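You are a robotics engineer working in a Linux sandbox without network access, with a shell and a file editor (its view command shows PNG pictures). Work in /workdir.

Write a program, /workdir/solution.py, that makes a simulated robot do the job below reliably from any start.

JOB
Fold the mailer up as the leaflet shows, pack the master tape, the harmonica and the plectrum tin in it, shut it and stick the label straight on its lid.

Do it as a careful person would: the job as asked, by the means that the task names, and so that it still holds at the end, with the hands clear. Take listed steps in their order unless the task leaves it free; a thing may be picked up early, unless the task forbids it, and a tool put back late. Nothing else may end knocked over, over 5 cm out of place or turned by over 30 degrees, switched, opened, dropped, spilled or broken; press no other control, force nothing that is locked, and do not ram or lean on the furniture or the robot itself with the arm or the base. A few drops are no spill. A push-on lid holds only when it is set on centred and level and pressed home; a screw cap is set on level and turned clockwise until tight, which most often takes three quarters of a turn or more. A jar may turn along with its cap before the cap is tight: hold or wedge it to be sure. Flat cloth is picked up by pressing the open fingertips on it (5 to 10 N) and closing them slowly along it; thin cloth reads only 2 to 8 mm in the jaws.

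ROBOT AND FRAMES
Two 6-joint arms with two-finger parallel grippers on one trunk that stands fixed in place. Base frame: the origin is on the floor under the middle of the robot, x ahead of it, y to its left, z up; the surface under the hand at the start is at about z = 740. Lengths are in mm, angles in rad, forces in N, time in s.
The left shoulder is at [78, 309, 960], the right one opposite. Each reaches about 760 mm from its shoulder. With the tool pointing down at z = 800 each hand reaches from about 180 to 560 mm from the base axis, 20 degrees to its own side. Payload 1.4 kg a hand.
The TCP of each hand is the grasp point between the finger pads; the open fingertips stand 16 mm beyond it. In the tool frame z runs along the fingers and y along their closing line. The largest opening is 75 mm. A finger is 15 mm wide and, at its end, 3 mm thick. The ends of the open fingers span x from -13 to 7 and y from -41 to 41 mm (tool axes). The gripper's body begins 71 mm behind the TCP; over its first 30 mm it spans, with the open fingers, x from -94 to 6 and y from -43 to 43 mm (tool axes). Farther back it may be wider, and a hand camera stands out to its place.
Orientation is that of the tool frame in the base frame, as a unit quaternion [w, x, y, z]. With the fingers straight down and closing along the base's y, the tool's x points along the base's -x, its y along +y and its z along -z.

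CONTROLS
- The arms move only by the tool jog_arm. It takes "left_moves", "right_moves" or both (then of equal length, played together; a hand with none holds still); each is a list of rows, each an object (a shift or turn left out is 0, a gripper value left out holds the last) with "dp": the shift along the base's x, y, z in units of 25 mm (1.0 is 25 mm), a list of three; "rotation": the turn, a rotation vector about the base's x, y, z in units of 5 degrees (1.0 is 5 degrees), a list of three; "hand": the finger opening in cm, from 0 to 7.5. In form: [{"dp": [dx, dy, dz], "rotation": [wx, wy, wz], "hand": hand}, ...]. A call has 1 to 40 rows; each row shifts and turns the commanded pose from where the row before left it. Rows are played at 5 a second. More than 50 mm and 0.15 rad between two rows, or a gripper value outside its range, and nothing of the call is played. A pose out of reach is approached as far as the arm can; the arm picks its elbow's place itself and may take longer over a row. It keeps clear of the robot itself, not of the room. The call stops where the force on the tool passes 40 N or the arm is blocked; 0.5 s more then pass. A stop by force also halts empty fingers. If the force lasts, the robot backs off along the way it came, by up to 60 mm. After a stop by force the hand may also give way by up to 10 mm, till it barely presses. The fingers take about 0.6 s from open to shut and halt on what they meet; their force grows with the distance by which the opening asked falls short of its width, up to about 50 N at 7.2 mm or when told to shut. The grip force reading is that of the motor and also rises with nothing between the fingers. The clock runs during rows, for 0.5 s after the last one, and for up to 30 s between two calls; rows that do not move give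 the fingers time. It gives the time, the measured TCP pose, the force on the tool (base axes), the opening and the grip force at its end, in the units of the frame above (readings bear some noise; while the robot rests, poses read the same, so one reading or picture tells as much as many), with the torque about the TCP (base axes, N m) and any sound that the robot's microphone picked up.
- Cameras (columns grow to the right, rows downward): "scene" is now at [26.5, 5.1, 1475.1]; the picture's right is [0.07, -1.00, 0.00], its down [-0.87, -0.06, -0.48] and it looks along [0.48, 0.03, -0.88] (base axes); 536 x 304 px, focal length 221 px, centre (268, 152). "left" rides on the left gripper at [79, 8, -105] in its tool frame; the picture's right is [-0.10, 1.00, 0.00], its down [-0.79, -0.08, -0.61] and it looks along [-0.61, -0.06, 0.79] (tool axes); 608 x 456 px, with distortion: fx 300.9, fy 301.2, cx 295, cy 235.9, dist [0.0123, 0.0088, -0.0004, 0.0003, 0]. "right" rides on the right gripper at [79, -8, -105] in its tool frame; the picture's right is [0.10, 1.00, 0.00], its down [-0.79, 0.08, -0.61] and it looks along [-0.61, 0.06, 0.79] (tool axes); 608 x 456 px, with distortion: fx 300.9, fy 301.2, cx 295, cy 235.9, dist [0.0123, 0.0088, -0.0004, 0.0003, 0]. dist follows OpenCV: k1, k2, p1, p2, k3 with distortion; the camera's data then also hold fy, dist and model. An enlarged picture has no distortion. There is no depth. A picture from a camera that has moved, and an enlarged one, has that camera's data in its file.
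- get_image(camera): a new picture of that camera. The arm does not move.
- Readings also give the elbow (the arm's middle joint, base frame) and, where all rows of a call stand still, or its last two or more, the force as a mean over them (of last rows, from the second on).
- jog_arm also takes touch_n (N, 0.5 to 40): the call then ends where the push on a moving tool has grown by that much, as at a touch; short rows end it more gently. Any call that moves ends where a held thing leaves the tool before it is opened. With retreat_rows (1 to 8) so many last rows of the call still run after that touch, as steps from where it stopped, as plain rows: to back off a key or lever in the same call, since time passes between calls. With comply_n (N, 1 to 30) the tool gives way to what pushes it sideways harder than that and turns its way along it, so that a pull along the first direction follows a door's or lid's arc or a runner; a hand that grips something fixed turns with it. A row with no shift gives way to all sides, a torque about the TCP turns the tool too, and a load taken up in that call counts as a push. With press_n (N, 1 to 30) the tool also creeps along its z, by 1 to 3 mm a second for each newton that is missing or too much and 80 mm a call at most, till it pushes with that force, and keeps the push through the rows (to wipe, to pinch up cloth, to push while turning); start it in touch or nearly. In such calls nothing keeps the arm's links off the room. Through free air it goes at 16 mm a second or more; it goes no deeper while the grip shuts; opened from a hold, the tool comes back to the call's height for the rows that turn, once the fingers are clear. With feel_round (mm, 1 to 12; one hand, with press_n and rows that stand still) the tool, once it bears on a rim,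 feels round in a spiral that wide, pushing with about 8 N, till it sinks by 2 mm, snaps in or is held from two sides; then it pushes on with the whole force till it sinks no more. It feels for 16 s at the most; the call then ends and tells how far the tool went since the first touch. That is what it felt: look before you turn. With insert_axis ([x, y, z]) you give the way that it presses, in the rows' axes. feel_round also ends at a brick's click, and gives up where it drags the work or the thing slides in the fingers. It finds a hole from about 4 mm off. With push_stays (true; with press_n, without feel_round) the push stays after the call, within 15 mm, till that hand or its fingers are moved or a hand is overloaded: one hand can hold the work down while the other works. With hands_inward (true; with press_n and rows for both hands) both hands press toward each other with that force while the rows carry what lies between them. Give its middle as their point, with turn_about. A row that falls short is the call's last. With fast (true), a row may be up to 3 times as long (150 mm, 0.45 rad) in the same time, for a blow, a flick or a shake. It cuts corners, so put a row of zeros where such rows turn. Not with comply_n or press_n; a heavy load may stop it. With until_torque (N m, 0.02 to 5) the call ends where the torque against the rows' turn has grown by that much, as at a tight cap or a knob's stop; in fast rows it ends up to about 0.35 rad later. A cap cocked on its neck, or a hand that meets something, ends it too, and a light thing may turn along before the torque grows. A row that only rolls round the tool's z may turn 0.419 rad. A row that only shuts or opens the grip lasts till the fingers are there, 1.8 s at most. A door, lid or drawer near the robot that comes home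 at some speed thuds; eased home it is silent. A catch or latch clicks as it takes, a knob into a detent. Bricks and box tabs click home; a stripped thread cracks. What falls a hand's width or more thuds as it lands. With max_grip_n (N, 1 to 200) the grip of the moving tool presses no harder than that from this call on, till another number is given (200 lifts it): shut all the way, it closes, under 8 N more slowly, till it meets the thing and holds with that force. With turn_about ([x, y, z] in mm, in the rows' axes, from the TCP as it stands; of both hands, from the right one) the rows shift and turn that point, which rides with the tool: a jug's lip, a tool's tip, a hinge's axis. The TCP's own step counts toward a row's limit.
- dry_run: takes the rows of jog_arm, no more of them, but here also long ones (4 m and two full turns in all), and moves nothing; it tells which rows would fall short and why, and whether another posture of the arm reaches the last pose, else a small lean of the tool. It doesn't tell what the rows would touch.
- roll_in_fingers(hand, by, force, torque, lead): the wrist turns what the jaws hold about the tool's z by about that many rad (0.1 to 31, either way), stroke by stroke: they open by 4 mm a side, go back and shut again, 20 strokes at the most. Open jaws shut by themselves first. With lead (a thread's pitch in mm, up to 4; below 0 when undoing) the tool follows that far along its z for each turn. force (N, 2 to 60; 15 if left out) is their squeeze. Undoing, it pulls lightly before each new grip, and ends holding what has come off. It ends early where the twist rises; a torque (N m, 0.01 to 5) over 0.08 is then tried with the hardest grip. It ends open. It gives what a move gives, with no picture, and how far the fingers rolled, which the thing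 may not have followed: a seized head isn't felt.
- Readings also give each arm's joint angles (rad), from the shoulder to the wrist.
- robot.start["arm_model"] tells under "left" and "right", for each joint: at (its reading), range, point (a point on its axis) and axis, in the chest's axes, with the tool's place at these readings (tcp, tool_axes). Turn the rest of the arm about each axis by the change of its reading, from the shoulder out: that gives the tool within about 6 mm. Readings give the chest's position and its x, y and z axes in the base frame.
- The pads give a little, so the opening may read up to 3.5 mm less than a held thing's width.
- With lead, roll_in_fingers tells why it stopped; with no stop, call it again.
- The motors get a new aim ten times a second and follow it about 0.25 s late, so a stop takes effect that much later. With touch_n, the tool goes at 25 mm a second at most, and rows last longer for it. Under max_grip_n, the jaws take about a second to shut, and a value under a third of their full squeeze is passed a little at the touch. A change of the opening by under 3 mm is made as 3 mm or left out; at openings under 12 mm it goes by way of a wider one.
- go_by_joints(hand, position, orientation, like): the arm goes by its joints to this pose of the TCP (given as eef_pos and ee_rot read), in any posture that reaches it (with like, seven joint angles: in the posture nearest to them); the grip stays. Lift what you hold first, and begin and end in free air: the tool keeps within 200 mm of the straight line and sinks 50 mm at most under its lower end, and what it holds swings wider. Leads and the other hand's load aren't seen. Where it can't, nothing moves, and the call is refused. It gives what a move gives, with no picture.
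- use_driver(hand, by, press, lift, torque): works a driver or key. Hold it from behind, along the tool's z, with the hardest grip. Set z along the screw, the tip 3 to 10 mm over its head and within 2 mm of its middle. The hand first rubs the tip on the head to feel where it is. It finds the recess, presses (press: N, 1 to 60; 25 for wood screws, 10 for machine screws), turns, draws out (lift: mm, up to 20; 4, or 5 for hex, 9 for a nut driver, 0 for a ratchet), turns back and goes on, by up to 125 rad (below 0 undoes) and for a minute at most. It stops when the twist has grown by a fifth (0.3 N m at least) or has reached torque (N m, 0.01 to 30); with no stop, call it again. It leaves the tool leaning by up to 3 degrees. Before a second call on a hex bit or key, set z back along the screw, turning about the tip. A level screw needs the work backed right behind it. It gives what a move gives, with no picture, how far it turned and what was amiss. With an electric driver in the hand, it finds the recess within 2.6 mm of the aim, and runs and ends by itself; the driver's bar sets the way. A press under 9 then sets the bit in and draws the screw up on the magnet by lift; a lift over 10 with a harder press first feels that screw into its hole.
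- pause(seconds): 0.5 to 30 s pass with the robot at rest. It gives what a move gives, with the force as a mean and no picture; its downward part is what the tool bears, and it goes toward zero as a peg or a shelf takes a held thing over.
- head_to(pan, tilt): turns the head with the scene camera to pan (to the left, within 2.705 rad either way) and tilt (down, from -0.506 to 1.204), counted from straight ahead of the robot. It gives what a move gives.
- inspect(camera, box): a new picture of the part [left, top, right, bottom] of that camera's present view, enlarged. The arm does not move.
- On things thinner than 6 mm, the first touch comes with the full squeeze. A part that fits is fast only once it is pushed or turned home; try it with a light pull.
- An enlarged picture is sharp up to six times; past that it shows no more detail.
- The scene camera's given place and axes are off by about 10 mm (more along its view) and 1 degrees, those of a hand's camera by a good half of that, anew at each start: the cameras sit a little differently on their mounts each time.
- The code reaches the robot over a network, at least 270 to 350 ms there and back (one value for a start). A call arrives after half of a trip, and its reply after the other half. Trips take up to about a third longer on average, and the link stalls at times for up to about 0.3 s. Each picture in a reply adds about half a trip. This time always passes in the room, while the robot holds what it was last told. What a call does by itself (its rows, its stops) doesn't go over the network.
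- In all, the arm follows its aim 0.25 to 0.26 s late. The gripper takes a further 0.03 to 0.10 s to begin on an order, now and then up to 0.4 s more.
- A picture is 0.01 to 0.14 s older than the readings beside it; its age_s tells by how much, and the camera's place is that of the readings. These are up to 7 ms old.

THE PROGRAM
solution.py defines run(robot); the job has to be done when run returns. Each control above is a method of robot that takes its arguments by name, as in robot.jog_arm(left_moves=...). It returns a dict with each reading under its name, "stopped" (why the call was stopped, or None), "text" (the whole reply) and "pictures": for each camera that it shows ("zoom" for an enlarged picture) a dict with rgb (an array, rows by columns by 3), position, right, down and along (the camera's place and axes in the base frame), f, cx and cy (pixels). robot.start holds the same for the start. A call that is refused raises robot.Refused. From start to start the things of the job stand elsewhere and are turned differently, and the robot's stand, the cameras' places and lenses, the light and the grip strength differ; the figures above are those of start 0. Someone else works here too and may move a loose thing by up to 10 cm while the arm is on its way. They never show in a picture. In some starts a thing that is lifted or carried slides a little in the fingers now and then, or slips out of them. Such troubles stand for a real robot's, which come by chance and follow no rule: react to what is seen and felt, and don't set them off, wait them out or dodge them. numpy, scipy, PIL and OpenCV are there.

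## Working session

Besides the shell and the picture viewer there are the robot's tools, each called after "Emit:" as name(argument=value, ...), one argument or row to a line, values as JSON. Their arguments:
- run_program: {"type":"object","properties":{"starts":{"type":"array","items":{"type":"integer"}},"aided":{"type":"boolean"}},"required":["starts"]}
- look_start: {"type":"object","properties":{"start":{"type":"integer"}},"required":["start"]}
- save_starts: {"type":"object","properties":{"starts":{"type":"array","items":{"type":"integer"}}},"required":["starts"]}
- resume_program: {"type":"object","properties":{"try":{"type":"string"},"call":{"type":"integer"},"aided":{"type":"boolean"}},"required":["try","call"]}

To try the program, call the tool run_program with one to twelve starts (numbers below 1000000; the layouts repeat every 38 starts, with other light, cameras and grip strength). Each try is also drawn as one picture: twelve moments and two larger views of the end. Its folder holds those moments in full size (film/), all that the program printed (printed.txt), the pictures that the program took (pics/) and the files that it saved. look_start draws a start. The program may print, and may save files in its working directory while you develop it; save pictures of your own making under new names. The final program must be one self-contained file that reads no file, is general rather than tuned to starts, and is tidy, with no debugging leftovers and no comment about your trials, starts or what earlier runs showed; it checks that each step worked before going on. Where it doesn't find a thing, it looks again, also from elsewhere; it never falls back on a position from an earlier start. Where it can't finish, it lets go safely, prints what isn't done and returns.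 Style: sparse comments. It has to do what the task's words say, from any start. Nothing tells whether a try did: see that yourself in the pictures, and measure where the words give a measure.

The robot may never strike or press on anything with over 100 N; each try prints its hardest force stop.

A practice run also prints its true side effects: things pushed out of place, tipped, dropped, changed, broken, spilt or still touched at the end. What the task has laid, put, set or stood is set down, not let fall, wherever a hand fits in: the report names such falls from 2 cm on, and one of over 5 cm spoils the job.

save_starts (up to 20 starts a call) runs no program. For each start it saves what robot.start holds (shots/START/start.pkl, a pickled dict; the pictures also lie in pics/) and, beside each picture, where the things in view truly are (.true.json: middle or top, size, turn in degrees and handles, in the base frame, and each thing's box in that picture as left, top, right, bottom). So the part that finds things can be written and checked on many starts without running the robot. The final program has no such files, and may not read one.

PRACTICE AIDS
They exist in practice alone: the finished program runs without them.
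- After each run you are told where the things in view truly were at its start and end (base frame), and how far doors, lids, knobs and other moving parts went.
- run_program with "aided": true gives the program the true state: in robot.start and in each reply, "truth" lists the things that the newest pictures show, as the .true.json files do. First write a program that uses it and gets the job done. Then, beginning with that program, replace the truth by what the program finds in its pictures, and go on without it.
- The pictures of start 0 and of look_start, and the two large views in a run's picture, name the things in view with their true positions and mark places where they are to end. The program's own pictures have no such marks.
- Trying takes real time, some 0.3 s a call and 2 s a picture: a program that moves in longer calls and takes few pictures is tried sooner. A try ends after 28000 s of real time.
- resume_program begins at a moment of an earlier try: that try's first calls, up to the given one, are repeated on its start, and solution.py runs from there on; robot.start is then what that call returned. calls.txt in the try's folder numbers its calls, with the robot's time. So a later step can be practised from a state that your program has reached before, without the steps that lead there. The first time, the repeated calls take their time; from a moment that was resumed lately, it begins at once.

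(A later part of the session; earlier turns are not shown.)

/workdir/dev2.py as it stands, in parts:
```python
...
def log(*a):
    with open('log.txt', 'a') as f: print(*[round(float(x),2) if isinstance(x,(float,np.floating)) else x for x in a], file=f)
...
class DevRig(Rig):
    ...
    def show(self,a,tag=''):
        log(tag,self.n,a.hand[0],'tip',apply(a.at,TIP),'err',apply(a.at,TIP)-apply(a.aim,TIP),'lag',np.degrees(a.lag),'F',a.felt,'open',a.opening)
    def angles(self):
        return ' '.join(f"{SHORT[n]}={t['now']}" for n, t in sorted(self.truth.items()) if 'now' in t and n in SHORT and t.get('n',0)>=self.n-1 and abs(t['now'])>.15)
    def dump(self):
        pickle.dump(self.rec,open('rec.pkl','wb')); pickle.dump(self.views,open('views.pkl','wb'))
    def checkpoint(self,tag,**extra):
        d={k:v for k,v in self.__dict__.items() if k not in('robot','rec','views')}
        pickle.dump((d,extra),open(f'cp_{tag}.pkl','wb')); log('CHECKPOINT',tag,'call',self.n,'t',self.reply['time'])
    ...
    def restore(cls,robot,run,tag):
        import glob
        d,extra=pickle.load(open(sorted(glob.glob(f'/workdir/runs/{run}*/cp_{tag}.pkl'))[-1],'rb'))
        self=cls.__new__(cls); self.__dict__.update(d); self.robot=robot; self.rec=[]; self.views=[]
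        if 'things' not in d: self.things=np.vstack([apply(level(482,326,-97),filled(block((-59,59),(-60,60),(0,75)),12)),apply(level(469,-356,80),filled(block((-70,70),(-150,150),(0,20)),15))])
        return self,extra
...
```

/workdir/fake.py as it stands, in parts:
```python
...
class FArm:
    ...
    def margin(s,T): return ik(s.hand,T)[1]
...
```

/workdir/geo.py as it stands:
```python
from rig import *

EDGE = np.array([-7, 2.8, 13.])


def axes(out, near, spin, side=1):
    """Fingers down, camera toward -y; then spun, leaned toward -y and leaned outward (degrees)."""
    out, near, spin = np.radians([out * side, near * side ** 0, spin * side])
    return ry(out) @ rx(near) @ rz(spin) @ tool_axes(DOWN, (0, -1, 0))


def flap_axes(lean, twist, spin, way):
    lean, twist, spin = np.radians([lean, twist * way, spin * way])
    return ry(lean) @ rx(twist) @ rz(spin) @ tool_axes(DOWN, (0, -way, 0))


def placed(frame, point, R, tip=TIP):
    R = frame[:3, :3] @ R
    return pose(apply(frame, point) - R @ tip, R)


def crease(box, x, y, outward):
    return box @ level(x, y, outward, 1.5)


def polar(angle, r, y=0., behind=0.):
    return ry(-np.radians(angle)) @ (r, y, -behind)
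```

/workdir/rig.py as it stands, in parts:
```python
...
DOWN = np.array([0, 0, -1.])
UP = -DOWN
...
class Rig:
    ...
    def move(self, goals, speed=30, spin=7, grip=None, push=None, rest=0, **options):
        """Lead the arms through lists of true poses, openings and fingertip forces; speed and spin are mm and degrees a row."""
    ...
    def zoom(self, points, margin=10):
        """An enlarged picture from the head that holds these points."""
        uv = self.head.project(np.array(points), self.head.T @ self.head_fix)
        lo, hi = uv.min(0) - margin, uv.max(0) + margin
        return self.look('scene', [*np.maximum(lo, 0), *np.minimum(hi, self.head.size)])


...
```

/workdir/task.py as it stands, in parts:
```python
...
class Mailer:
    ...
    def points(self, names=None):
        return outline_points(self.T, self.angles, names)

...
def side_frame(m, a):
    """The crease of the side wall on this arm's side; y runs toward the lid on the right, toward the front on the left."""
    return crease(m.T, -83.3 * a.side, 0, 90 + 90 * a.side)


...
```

```bash
cd /workdir; grep -v ^travel $(ls -d runs/* | tail -1)/log.txt
```

```text
rocked wingL=0.2 tuck=-1.2
held back=65.7 front=17.4 bearL=-0.9 lid=-0.2 bearR=-0.9 outerR=0.6
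  TIGHT 121 hands 29 joint margins [33.1 65.8]
sweep (141, 56, -22, 55, 0, 10) back=65.8 front=142.1 bearL=-0.9 fearL=-14.5 lid=-0.2 bearR=-0.9 fearR=-14.5
sweep (60, 130, -22, 25, 0, 0) back=65.8 front=84.6 bearL=-0.8 fearL=-0.7 lid=-0.2 bearR=-0.8 fearR=-0.7
locate [408.2  48. ] 178.82 {'back': 80, 'lid': -3, 'front': 86} moved [-0.   2.5 -0.3] sd [1.7 1.5 0.2 2.7 3.9 0.8] 519 1118
front=84.6 lid=-0.2 fearR=-0.7 tuck=-1.2
pinch 2.4 back=66.1 front=86.7 fearL=-0.7 lid=-0.2 bearR=-0.8 fearR=-0.7
locate [430.6  -2.9] -91.08 {'back': 70, 'lid': -2, 'front': 86} moved [ 2.9  5.6 -1.1] sd [1.3 1.4 0.2 1.1 1.8 4.9] 744 1287
CHECKPOINT turned call 141 t 334.6
back=67.9 front=84.6 bearL=-0.8 fearL=-0.7 wingL=0.2 lid=-0.2 fearR=-0.7
ear back=67.9 front=74.9 bearL=-0.8 fearL=-0.7 bearR=-0.8 fearR=154.1
ear back=67.9 front=74.9 bearL=-0.8 fearL=-0.7 bearR=-0.8 fearR=89.0
ear back=55.6 front=74.9 bearL=-0.8 fearL=-0.7 bearR=151.3 fearR=89.0
ear back=60.3 front=74.9 bearL=-0.8 fearL=-0.7 bearR=87.1 fearR=89.0
CHECKPOINT ears call 152 t 376.7
straight back=90.6 front=74.9 bearL=-0.8 fearL=-0.7 bearR=87.1
straight back=81.8 front=74.9 bearL=-0.8 fearL=-0.7 lid=-1.5 bearR=87.1
  TIGHT 158 hands 26 joint margins [55.4 46.3]
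sweep (94, 55, 58, 26, 15, 2.5) back=81.7 front=92.4 bearL=-0.8 fearL=-0.7 wingL=0.2 lid=-1.5 bearR=87.1 fearR=89.0
sweep (65, 90, 58, 30, 15, 0) back=81.7 front=84.9 bearL=-0.8 fearL=-0.7 wingL=0.2 lid=-1.4 bearR=87.1 fearR=89.0
back=81.7 front=84.9 bearL=-0.8 fearL=-0.7 wingL=0.2 lid=-1.4 bearR=87.1 fearR=89.0
CHECKPOINT straight call 159 t 402.8
under -4.68 3.0 back=81.7 front=84.8 bearL=-0.8 fearL=-0.7 innerR=5.3 outerR=1.0 topR=5.5
sweep (90, 121, -14, 54, 25, 1) back=81.6 front=84.8 bearL=-0.8 fearL=-0.6 fearR=89.0 innerR=6.5 outerR=1.8 topR=7.2
roll (45, 48, 74) 73.8 back=81.6 front=84.8 bearL=-0.8 fearL=-0.6 bearR=92.0 fearR=93.5 innerR=13.4 outerR=90.6 topR=28.7
roll (90, 28, 68) 66.8 back=81.9 front=84.7 bearL=-0.8 fearL=-0.6 bearR=90.9 fearR=89.5 innerR=15.0 outerR=89.7 topR=74.8
roll (135, 10, 46) 45.8 back=82.9 front=84.7 bearL=-0.8 fearL=-0.6 bearR=89.2 fearR=89.3 innerR=54.8 outerR=88.4 topR=84.7
roll (178, 0, 11) 16.1 back=83.2 front=84.7 bearL=-0.8 fearL=-0.6 bearR=92.3 fearR=93.0 innerR=95.0 outerR=90.6 topR=75.0
squeezed 8.8 back=83.2 front=84.7 bearL=-0.8 fearL=-0.6 bearR=89.6 fearR=89.6 innerR=111.0 outerR=90.0 topR=69.0
back=83.1 front=84.7 bearL=-0.8 fearL=-0.6 bearR=89.4 fearR=89.4 innerR=98.9 outerR=89.2 topR=70.6
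CHECKPOINT side call 177 t 439.0
```

```bash
cd /workdir; cat > solution.py <<'E'
import sys
sys.path.insert(0,'/workdir')
from dev2 import *
import task
from task import *
task.log=log
def run(robot):
    g,e=DevRig.restore(robot,'037','side'); L,R=g.arms; m=e['m']; a=R
    try:
        F, way = side_frame(m, a), -a.side
        def at(z,y=16,tw=41): return placed(F,(-3.4,y*way,z),flap_axes(0,tw,0,way),(6,0,16))
        log(np.degrees(a.margin(at(5))))
        g.zoom(m.points(['floor','front','back']))
        g.move({a:at(22)},speed=8,rest=1); g.show(a); log(g.angles())
        g.move({},grip={a:0},rest=4); log(a.opening,g.angles())
        g.move({},grip={a:0},rest=3,max_grip_n=6); log(a.opening,g.angles())
        for z,f in ((14,6),(8,10),(5,15),(5,22),(5,27)):
            g.move({a:at(z)},push={a:DOWN*f},speed=5,rest=2); g.show(a); log(a.opening,g.angles())
        g.zoom(m.points(['floor','front','back']))
        g.move({},grip={a:0},rest=4,max_grip_n=200); log(a.opening,g.angles())
        g.move({},grip={a:25},rest=4); log(a.opening,g.angles())
        g.move({a:at(22)},push={a:0*UP},speed=8,rest=1); log(g.angles())
        g.checkpoint('side',m=m)
    finally: g.dump()
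E
```

```text
(no output)
```

Emit:
resume_program(
  try="037_start21",
  call=177,
  aided=true,
)

```text
start 21: the program crashed; ended at 455 s after 9 calls; force stops 0; side effects: post box is still touched; post box right side is still touched; post box right inner is still touched; post box flap is still touched; post box right roll is still touched; picture: runs/038_start21/film.png
truly, at the start (base frame, mm): mailer middle [402.0, -11.0, 741.0], turned -102.0 degrees; master tape middle [550.0, -368.0, 752.0], turned 83.0 degrees; mailer inside top [406.0, -12.0, 743.0], turned -102.0 degrees; harmonica middle [455.0, -352.0, 753.0], turned 76.0 degrees; plectrum tin middle [369.0, -336.0, 752.0], turned 86.0 degrees; label middle [439.0, 334.0, 815.0], turned -97.0 degrees; label feeder middle [476.0, 329.0, 777.0], turned -97.0 degrees; mailer left inner wall middle [443.0, 181.0, 741.0], turned to 0.0 degrees (shut 90.0, open 0.0); purple post tray middle [463.0, -353.0, 746.0], turned 80.0 degrees; mailer left wall top middle [435.0, 144.0, 741.0], turned to 0.0 degrees (shut 90.0, open 0.0); mailer left front ear middle [335.0, 111.0, 741.0], turned to -0.0 degrees (shut 90.0, open 0.0); mailer left outer wall middle [427.0, 106.0, 741.0], turned to -0.0 degrees (shut 90.0, open 0.0); mailer right inner wall middle [362.0, -203.0, 741.0], turned to 0.0 degrees (shut 90.0, open 0.0); mailer front wall middle [313.0, 8.0, 741.0], turned to 0.0 degrees (shut 90.0, open 0.0); mailer left back ear middle [513.0, 74.0, 741.0], turned to 0.0 degrees (shut 90.0, open 0.0)
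truly, at the end (base frame, mm): mailer middle [425.0, 0.0, 741.0], turned -91.0 degrees; master tape middle [551.0, -372.0, 752.0], turned 85.0 degrees; mailer inside top [429.0, 0.0, 743.0], turned -91.0 degrees; plectrum tin middle [370.0, -345.0, 752.0], turned 88.0 degrees; label middle [439.0, 334.0, 815.0], turned -97.0 degrees; mailer right outer wall middle [423.0, -83.0, 777.0], turned to 89.6 degrees (shut 90.0, open 0.0); mailer right inner wall middle [424.0, -77.0, 778.0], turned to 92.5 degrees (shut 90.0, open 0.0); mailer right back ear middle [457.0, -80.0, 777.0], turned to 89.5 degrees (shut 90.0, open 0.0); mailer right front ear middle [391.0, -79.0, 776.0], turned to 89.5 degrees (shut 90.0, open 0.0); mailer right wall top middle [423.0, -80.0, 813.0], turned to 87.9 degrees (shut 90.0, open 0.0); mailer left outer wall middle [427.0, 119.0, 742.0], turned to 0.1 degrees (shut 90.0, open 0.0); mailer left front ear middle [368.0, 106.0, 776.0], turned to -0.6 degrees (shut 90.0, open 0.0); mailer front wall middle [367.0, 1.0, 777.0], turned to 88.0 degrees (shut 90.0, open 0.0); mailer back wall middle [483.0, -1.0, 777.0], turned to 86.5 degrees (shut 90.0, open 0.0); mailer left wall top middle [427.0, 158.0, 742.0], turned to -0.0 degrees (shut 90.0, open 0.0); mailer right lid wing middle [489.0, -99.0, 867.0], turned to 0.0 degrees (shut 90.0, open 0.0)
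truly, parts that move: mailer left inner wall turns from 90 (shut) to 0 (open) degrees: 0 at the start, 0 to 0 on the way, -0 at the end; mailer left wall top turns from 90 (shut) to 0 (open) degrees: 0 at the start, 0 to 0 on the way, -0 at the end; mailer left front ear turns from 90 (shut) to 0 (open) degrees: -0 at the start, -14.5 to -0 on the way, -0.6 at the end; mailer left outer wall turns from 90 (shut) to 0 (open) degrees: -0 at the start, -0 to 0.1 on the way, 0.1 at the end; mailer right inner wall turns from 90 (shut) to 0 (open) degrees: 0 at the start, 0 to 111.4 on the way, 92.5 at the end; mailer front wall turns from 90 (shut) to 0 (open) degrees: 0 at the start, 0 to 142.1 on the way, 88 at the end; mailer left back ear turns from 90 (shut) to 0 (open) degrees: 0 at the start, -0.9 to 0 on the way, -0.8 at the end; mailer right front ear turns from 90 (shut) to 0 (open) degrees: 0.1 at the start, -14.5 to 154.1 on the way, 89.5 at the end
Traceback (most recent call last):
  File "solution.py", line 18, in run
    g.move({a:at(z)},push={a:DOWN*f},speed=5,rest=2); g.show(a); log(a.opening,g.angles())
    ~~~~~~^^^^^^^^^^^^^^^^^^^^^^^^^^^^^^^^^^^^^^^^^^
  File "/workdir/rig.py", line 52, in move
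    return self.play({a: a.rows(paths[a], pushes[a]) for a in goals}, openings, max(rest, any(map(np.ndim, grip.values()))), **options)
           ~~~~~~~~~^^^^^^^^^^^^^^^^^^^^^^^^^^^^^^^^^^^^^^^^^^^^^^^^^^^^^^^^^^^^^^^^^^^^^^^^^^^^^^^^^^^^^^^^^^^^^^^^^^^^^^^^^^^^^^^^^^^
  File "/workdir/dev2.py", line 28, in play
    try: super().play(*a,**k)
         ~~~~~~~~~~~~^^^^^^^^
  File "/workdir/rig.py", line 81, in play
    raise Failed(self.reply['stopped'] or 'a hand could not get to its aim')
rig.Failed: stopped in row 4 (right hand): the arm was blocked; the commanded pose is now the measured one
```

```bash
cd /workdir; grep -v ^travel $(ls -d runs/* | tail -1)/log.txt | sed 's/bearL=[^ ]* //; s/fearL=[^ ]* //'
```

```text
51.76
 179 r tip [444.9 -79.6 761.1] err [-4.   3.6 -5.7] lag [ 0.4 -0.8  1.1 -0.8  2.6 -0.4] F [1.3 2.1 0.1] open 24.8
back=83.1 front=84.6 bearR=89.4 fearR=89.4 innerR=96.6 outerR=89.2 topR=72.0
8.4 back=83.0 front=84.6 bearR=89.5 fearR=89.5 innerR=111.4 outerR=90.0 topR=68.6
9.1 back=83.0 front=84.6 bearR=89.6 fearR=89.6 innerR=111.4 outerR=90.0 topR=68.6
 182 r tip [445.3 -82.4 759.8] err [-3.6  0.8  1. ] lag [ 0.2  3.5  2.   2.7 -0.4  0.3] F [-1.3  0.  10.9] open 9.1
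9.1 back=83.0 front=84.6 bearR=89.6 fearR=89.6 innerR=110.5 outerR=90.0 topR=69.5
  TEXT 183 heard: click, click
 183 r tip [444.4 -81.5 751.9] err [-4.5  1.7 -0.9] lag [-0.6  4.5  2.9  5.4 -1.2  0.3] F [-2.4  1.  16.3] open 9.4
9.4 back=86.3 front=87.3 bearR=89.5 fearR=89.5 innerR=99.4 outerR=89.7 topR=80.9
 184 r tip [441.7 -81.9 749.3] err [-7.2  1.2 -0.4] lag [-0.7  6.3  3.8  8.1 -2.   0.6] F [-2.6  1.1 22.3] open 9.4
9.4 back=86.5 front=87.6 bearR=89.5 fearR=89.5 innerR=99.1 outerR=89.7 topR=81.2
 185 r tip [437.  -83.8 741.9] err [-11.8  -0.6  -7.9] lag [-0.8  7.4  4.4 11.7 -3.5  0.3] F [-2.9  0.7 24.9] open 9.4
9.4 back=86.5 front=87.9 bearR=89.5 fearR=89.5 innerR=94.3 outerR=89.7 topR=86.0
STOPPED 186 stopped in row 4 (right hand): the arm was blocked; the commanded pose is now the measured one
```

```bash
cd /workdir; ls; wc -l *.py
```

```text
__pycache__
an1.pkl
an1.py
an2.py
an3.py
an4.py
an5.py
an6.py
an7.py
an8.py
arm.py
check.py
dev.py
dev2.py
draw.py
fake.py
geo.py
kin.py
layouts.py
model.py
mont.py
opt.py
pics
recs.py
rect.py
rig.py
runs
shots
solution.py
start0
start21.py
t1.py
t2.py
t3.py
t4.py
task.py
view
   20 an1.py
   25 an2.py
   14 an3.py
   12 an4.py
   11 an5.py
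   10 an6.py
   11 an7.py
   12 an8.py
  142 arm.py
   63 check.py
   68 dev.py
   57 dev2.py
    7 draw.py
   50 fake.py
   27 geo.py
   95 kin.py
   26 layouts.py
  191 model.py
   19 mont.py
   16 opt.py
    6 recs.py
   23 rect.py
  320 rig.py
   24 solution.py
    6 start21.py
   18 t1.py
   25 t2.py
    6 t3.py
    8 t4.py
  260 task.py
 1572 total
```

```bash
cd /workdir; cat task.py
```

```text
from geo import *


class Mailer:
    def __init__(self, T):
        self.T, self.angles = T, {}

    def points(self, names=None):
        return outline_points(self.T, self.angles, names)

    def cloud(self):
        return np.vstack([apply(self.T @ P, CLOUDS[n]) for n, P in panel_poses(self.angles).items()])


def hand_axes(a, out=0, near=0, spin=0):
    """Fingers down, camera toward the robot; then spun, leaned toward the robot and leaned to the arm's own side."""
    out, near, spin = np.radians([out * a.side, near, spin * a.side])
    return rx(-out) @ ry(-near) @ rz(-spin) @ tool_axes(DOWN, (-1, 0, 0))


def tip_pose(point, R, tip=TIP):
    return pose(np.array(point, float) - R @ tip, R)


def raised(T, by):
    return pose(UP * by) @ T


def go(rig, m, a, T, opening=None, **options):
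    rig.travel(a, T, np.vstack([m.cloud(), rig.things]), opening, **options)


def stand_by(rig, m, *arms):
    for a in arms or rig.arms:
        go(rig, m, a, tip_pose((270, 270 * a.side, TABLE + 190), hand_axes(a, 10, 0, 50)), rest=1)


def locate(rig, m, free=None, slop=(8, 8, 3), cameras=('scene', *HANDS)):
    """Fit the mailer's place, and the angles of the free panels, to new pictures."""
    free = free or {}
    views = [rig.zoom(m.points()) if c == 'scene' else rig.look(c) for c in cameras]
    k = 3 + len(free)

    def state(x):
        angles = {**m.angles, **{n: m.angles.get(n, 0) + d for n, d in zip(free, x[3:])}}
        return m.T @ level(*x[:3], 0), angles, [v.T @ nudge(x[k + 6 * i:]) for i, v in enumerate(views)]
    sigma = [*slop, *free.values()] + [s for c in cameras for s in ([1] * 3 + [.1] * 3 if c == 'scene' else [1.5] * 3 + [.4] * 3)]
    x, C, good, total = fit(views, state, sigma, (30, 20, 12, 7, 4, 3))
    m.T, m.angles, _ = state(x)
    log('locate', m.T[:2, 3], yaw_of(m.T), {n: round(m.angles[n]) for n in free}, 'moved', x[:3], 'sd', np.sqrt(np.diag(C))[:k], good, total)
    return good / max(total, 1)


def pressing_axes(a, p):
    return hand_axes(a, 20, np.clip((np.hypot(p[0] - 60, p[1] - 300 * a.side) - 400) / 4, 0, 33))


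def drag(rig, m, path, points, force=7, mu=.5, speed=9):
    """Slide the flat parts over the table under two fingertips."""
    tips = {a: np.array([apply(B, (*points[a], 2)) for B in (m.T, *path)]) for a in rig.arms}
    poses = {a: [tip_pose(p, pressing_axes(a, p)) for p in tips[a]] for a in rig.arms}
    ways = {a: [unit(d + 1e-6) for d in np.gradient(tips[a], axis=0)] for a in rig.arms}
    rig.swing({a: raised(p[0], 70) for a, p in poses.items()}, grip={a: 0 for a in rig.arms})
    rig.move({a: raised(p[0], 14) for a, p in poses.items()}, speed=20)
    rig.move({a: [p[0]] * 2 for a, p in poses.items()}, push={a: [DOWN * 0, DOWN * force] for a in rig.arms}, speed=6, rest=1)
    rig.move(poses, push={a: force * (DOWN + mu * np.array(ways[a])) for a in rig.arms}, speed=speed, rest=2)
    m.T = path[-1]
    rig.move({a: [raised(p[-1], z) for z in (0, 6, 70)] for a, p in poses.items()}, push={a: [DOWN * 2, DOWN * 0] for a in rig.arms}, speed=20)


def hold(rig, a, T, force=16):
    rig.move({a: raised(T, 14)}, speed=20)
    rig.move({a: [T, T]}, push={a: [DOWN * 0, DOWN * force]}, speed=6, rest=1)


def let_go(rig, a, *then):
    rig.move({a: [a.aim, raised(a.aim, 8), *then]}, push={a: [DOWN * 2, DOWN * 0]}, speed=20)


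def flap_normal(F, angle):
    return F[:3, :3] @ polar(angle + 90, 1)


def over_edge(F, way, reach, y):
    return placed(F, (reach + 10, y, 70), flap_axes(9, -10, 7, way), EDGE * (1, way, 1))


def get_under(rig, a, F, way, reach, y, squeeze):
    """Press a fingertip against the edge of a flat flap, lift the flap by friction and twist the tip under it."""
    tip, push = EDGE * (1, way, 1), -squeeze * F[:3, 0]

    def at(x, z, lean=9, twist=-10, spin=7):
        return placed(F, (x, y, z), flap_axes(lean, twist, spin, way), tip)

    def radius():
        return np.hypot(*apply(inv(F) @ a.at, tip)[::2])
    for lean in (9, 12, 6, 9, 14):
        rig.move({a: at(reach + 10, 16, lean)}, speed=20)
        rig.move({a: [at(reach + 8, z, lean) for z in (8, -.5)]}, speed=5)
        rig.move({a: at(reach, -.5, lean)}, push={a: push + DOWN}, rest=1)
        r = radius()
        steps = [(7, lean, -10, 7), (11, lean, 8, 7), (15, lean, 25, 2), (18, 19, 25, 2), (20, 28, 25, 2)]
        if abs(r - reach) < 10:
            rig.move({a: [at(np.sqrt(r * r - z * z), z, *turns) for z, *turns in steps]}, push={a: push}, speed=6, spin=6)
            log('under', r - reach, radius() - r, rig.angles())
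            if radius() > r - 9:
                return rig.move({a: at(np.sqrt(r * r - 32 * 32), 32, 42, 25, 2)}, push={a: push * .7}, speed=6, spin=6)
        rig.move({a: [raised(a.aim, 6), at(reach + 15, 35)]}, push={a: 0 * UP}, speed=15)
    raise Failed('a flap could not be lifted')


def sweep(rig, a, F, way, steps, **options):
    """Push a flap round its crease; a step is (angle, radius, place along the crease, lean, twist, force)."""
    poses = [placed(F, polar(angle, r, y, 2), flap_axes(lean, twist, 0, way)) for angle, r, y, lean, twist, _ in steps]
    rig.move({a: poses}, push={a: [flap_normal(F, s[0]) * s[5] for s in steps]}, **options)
    log('sweep', steps[-1], rig.angles())


def fold_back_wall(rig, m):
    L, R = rig.arms
    F = crease(m.T, 0, 56.5, 90)
    rest = tip_pose(apply(m.T, (0, -12, 2)), hand_axes(L, 55))
    go(rig, m, L, raised(rest, 70), 0)
    go(rig, m, R, over_edge(F, 1, 245, 5), 0)
    hold(rig, L, rest, 18)
    get_under(rig, R, F, 1, 245, 5, 6.5)
    sweep(rig, R, F, 1, [(14, 234, 5, 58, 22, 0), (24, 228, 5, 68, 20, 0), (36, 220, 5, 70, 15, 1), (50, 212, 5, 72, 15, 1), (63, 200, 5, 72, 15, 1)], speed=16)
    sweep(rig, R, F, 1, [(63, 130, 5, 72, 15, 1), (66, 62, 5, 68, 15, 3), (90, 60, 5, 56, 15, 5), (115, 60, 5, 48, 15, 7), (141, 60, 5, 42, 15, 10)], speed=12, rest=85)
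    sweep(rig, R, F, 1, [(115, 60, 5, 48, 15, 3), (90, 60, 5, 56, 15, 0), (60, 70, 5, 62, 15, 0), (40, 140, 5, 55, 15, 0)], speed=15)
    let_go(rig, L, raised(rest, 70))
    m.angles['back'] = 84


def fold_front_wall(rig, m):
    """Rock the blank back by its standing lid to get a finger under the front wall, then fold that."""
    L, R = rig.arms
    F, B = crease(m.T, 0, -56.5, -90), crease(m.T, 0, 56.5, 90)
    rest = tip_pose(apply(m.T, (35, 13, 2)), hand_axes(R, 3, 24))

    def lid(turned, r=220):
        return placed(B, polar(m.angles['back'] + turned, r, -25, -3), flap_axes(4, 22, 0, 1))

    def edge(r, z, lean=18):
        return placed(F, (r, -28, z), flap_axes(lean, 20, 0, -1))
    go(rig, m, L, edge(84, 50), 0)
    go(rig, m, R, lid(9, 270), 0)
    rig.move({R: lid(9), L: edge(84, 9)}, speed=20)
    rig.move({R: lid(-33)}, speed=10, rest=2)
    log('rocked', rig.angles()); rig.zoom(m.points())
    rig.move({L: edge(55, 9, 36)}, speed=10, spin=5)
    rig.move({R: [lid(0), lid(9, 270)]}, speed=12)
    go(rig, m, R, pose(m.T[:3, :3] @ (10, -22, 60)) @ rest)
    hold(rig, R, rest, 14)
    log('held', rig.angles())
    sweep(rig, L, F, -1, [(22, 57, -28, 46, 20, 2), (45, 57, -25, 52, 20, 3), (65, 56, -22, 52, 10, 3.5), (90, 56, -22, 53, 0, 4), (115, 56, -22, 54, 0, 6), (141, 56, -22, 55, 0, 10)], speed=10, rest=85)
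    sweep(rig, L, F, -1, [(115, 56, -22, 54, 0, 3), (90, 56, -22, 50, 0, 0), (60, 70, -22, 40, 0, 0), (60, 130, -22, 25, 0, 0)], speed=15)
    m.angles['front'] = 82
    stand_by(rig, m, L)
    let_go(rig, R, pose(m.T[:3, :3] @ (20, -5, 95)) @ rest)


def carry(rig, m, path):
    """Slide the mailer along by its front wall."""
    R = rig.right
    F = crease(m.T, 0, -56.5, -90)
    grasp = inv(m.T) @ placed(F, polar(m.angles['front'], 44, 40), flap_axes(3, 26, 0, -1))
    above = pose(-45 * grasp[:3, 2]) @ grasp
    go(rig, m, R, m.T @ above, 40)
    rig.move({R: m.T @ grasp}, speed=12, rest=1)
    rig.move({}, grip={R: 0}, rest=3)
    log('pinch', R.opening, rig.angles())
    rig.move({R: [B @ grasp for B in path]}, speed=15, spin=5, rest=1)
    m.T = path[-1]
    rig.move({}, grip={R: 36}, rest=2)
    rig.move({R: m.T @ above})


def side_frame(m, a):
    """The crease of the side wall on this arm's side; y runs toward the lid on the right, toward the front on the left."""
    return crease(m.T, -83.3 * a.side, 0, 90 + 90 * a.side)


def fold_ear(rig, m, a, end):
    F, way = side_frame(m, a), -a.side
    wall = m.angles['back' if end > 0 else 'front']
    root = 56.5 + 18 / np.tan(np.radians(wall))

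    def at(angle, r=37, behind=3):
        x, _, y = polar(angle, r, 0, behind)
        turns = ((53, 53, 50, 48), (15, 17, 27, 34), (0, -3, -17, -26)) if end > 0 else ((55,) * 4, (11, 18, 18, 5), (0,) * 4)
        lean, twist, spin = (np.interp(angle, (0, 60, 115, 154), v) for v in turns)
        return placed(F, (x - 3.3, (root - y) * end * way, 17), flap_axes(lean, twist, spin, way), (6 if end > 0 else np.interp(angle, (60, 120), (-4, 6)), 0, 16))

    def push(angle, force):
        x, _, y = polar(angle + 90, force)
        return F[:3, :3] @ (x, -y * end * way, 0)
    clear = 16 if end > 0 else 24
    go(rig, m, a, raised(at(0, 85, clear), 25), 0)
    rig.move({a: [at(0, 70, clear), at(0, 39, clear - 6)]}, speed=15)
    steps = [(0, 0), (20, 1), (45, 1.6), (70, 1.8), (95, 2), (120, 2.2), (154, 2.3)]
    rig.move({a: [at(angle) for angle, _ in steps]}, push={a: [push(*s) for s in steps]}, speed=9, rest=20)
    log('ear', rig.angles())
    rig.move({a: [at(120), at(95), at(70), raised(at(30, 80, 0), 15)]}, push={a: [push(120, 1), push(95, 0)]}, speed=15)
    m.angles[('bear' if end > 0 else 'fear') + a.hand[0].upper()] = 82
    log('ear', rig.angles())


def hold_floor(rig, m, a, x=-50, force=20):
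    rest = tip_pose(apply(m.T, (x * a.side, -7, 2)), hand_axes(a, 36, 0, 90))
    go(rig, m, a, pose(m.T[:3, :3] @ (-20 * a.side, -5, 60)) @ rest, 0)
    hold(rig, a, rest, force)


def roll_side_wall(rig, m, a):
    F, way = side_frame(m, a), -a.side
    y = -14 * way
    go(rig, m, a, over_edge(F, way, 145.4, 0), 0)
    get_under(rig, a, F, way, 145.4, 0, 6.5)
    sweep(rig, a, F, way, [(28, 134, 0, 58, 24, .5), (48, 128, y, 62, 22, .8), (70, 124, y, 60, 22, 1), (90, 121, y, 54, 25, 1)], speed=14)

    def jaws(angle, lean, opening, r=50):
        """The inner fingertip on the inner wall, which has turned by this angle from the upright."""
        top = polar(90, 71) + polar(90 + angle / 2, 6.8)
        return placed(F, top + polar(90 + angle, r, y, 1.5), flap_axes(lean, 25, 0, way), (1, way * opening / 2, 16))
    steps = [(22, 52, 40), (45, 48, 74), (70, 37, 74), (90, 28, 68), (112, 17, 58), (135, 10, 46), (158, 4, 29), (178, 0, 11)]
    for part in (steps[:2], steps[2:4], steps[4:6], steps[6:]):
        rig.move({a: [jaws(*s) for s in part]}, grip={a: [s[2] for s in part]},
                 push={a: [DOWN * np.interp(s[0], (45, 90, 135, 178), (1, 2, 2, 0)) for s in part]}, speed=7, spin=4)
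        log('roll', part[-1], a.opening, rig.angles())
        rig.zoom(m.points(['floor', 'front', 'back']))
    rig.move({}, grip={a: 0}, rest=4)
    log('squeezed', a.opening, rig.angles())
    n = a.hand[0].upper()
    m.angles.update({k + n: 90 for k in ('outer', 'top', 'inner', 'fear', 'bear')})


def straighten_back(rig, m, a, x=-10):
    """Push the back wall upright from behind."""
    F, way = side_frame(m, a), -a.side

    def at(angle, x=x, lean=76, twist=7):
        y, _, z = polar(angle, 48, 0, 1.5)
        return placed(F, (x, (56.5 + y) * way, z), flap_axes(lean, twist, 4, way), (6, 0, 16))
    start = m.angles['back'] - 13
    go(rig, m, a, at(start, 45, 62, 16), 0)
    rig.move({a: [at(start, 15), at(start), at(80), at(95)]}, push={a: [0 * UP, 0 * UP, -m.T[:3, 1], -3 * m.T[:3, 1]]}, speed=8, rest=8)
    log('straight', rig.angles())
    rig.move({a: [at(85), at(76), at(68)]}, push={a: [-m.T[:3, 1], 0 * UP]}, speed=4)
    rig.move({a: [at(68, 15), at(68, 45, 62, 16)]}, speed=15)
    m.angles['back'] = 83
    log('straight', rig.angles())


def straighten_front(rig, m, a):
    F, y = crease(m.T, 0, -56.5, -90), -58 * a.side
    start = m.angles['front'] - 14
    go(rig, m, a, placed(F, polar(start, 90, y), flap_axes(30, 15, 0, a.side)), 0)
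    sweep(rig, a, F, a.side, [(start, 55, y, 30, 15, 0), (94, 55, y, 26, 15, 2.5)], speed=8, rest=12)
    sweep(rig, a, F, a.side, [(65, 55, y, 30, 15, 0), (65, 90, y, 30, 15, 0)], speed=10)
    m.angles['front'] = 83
```

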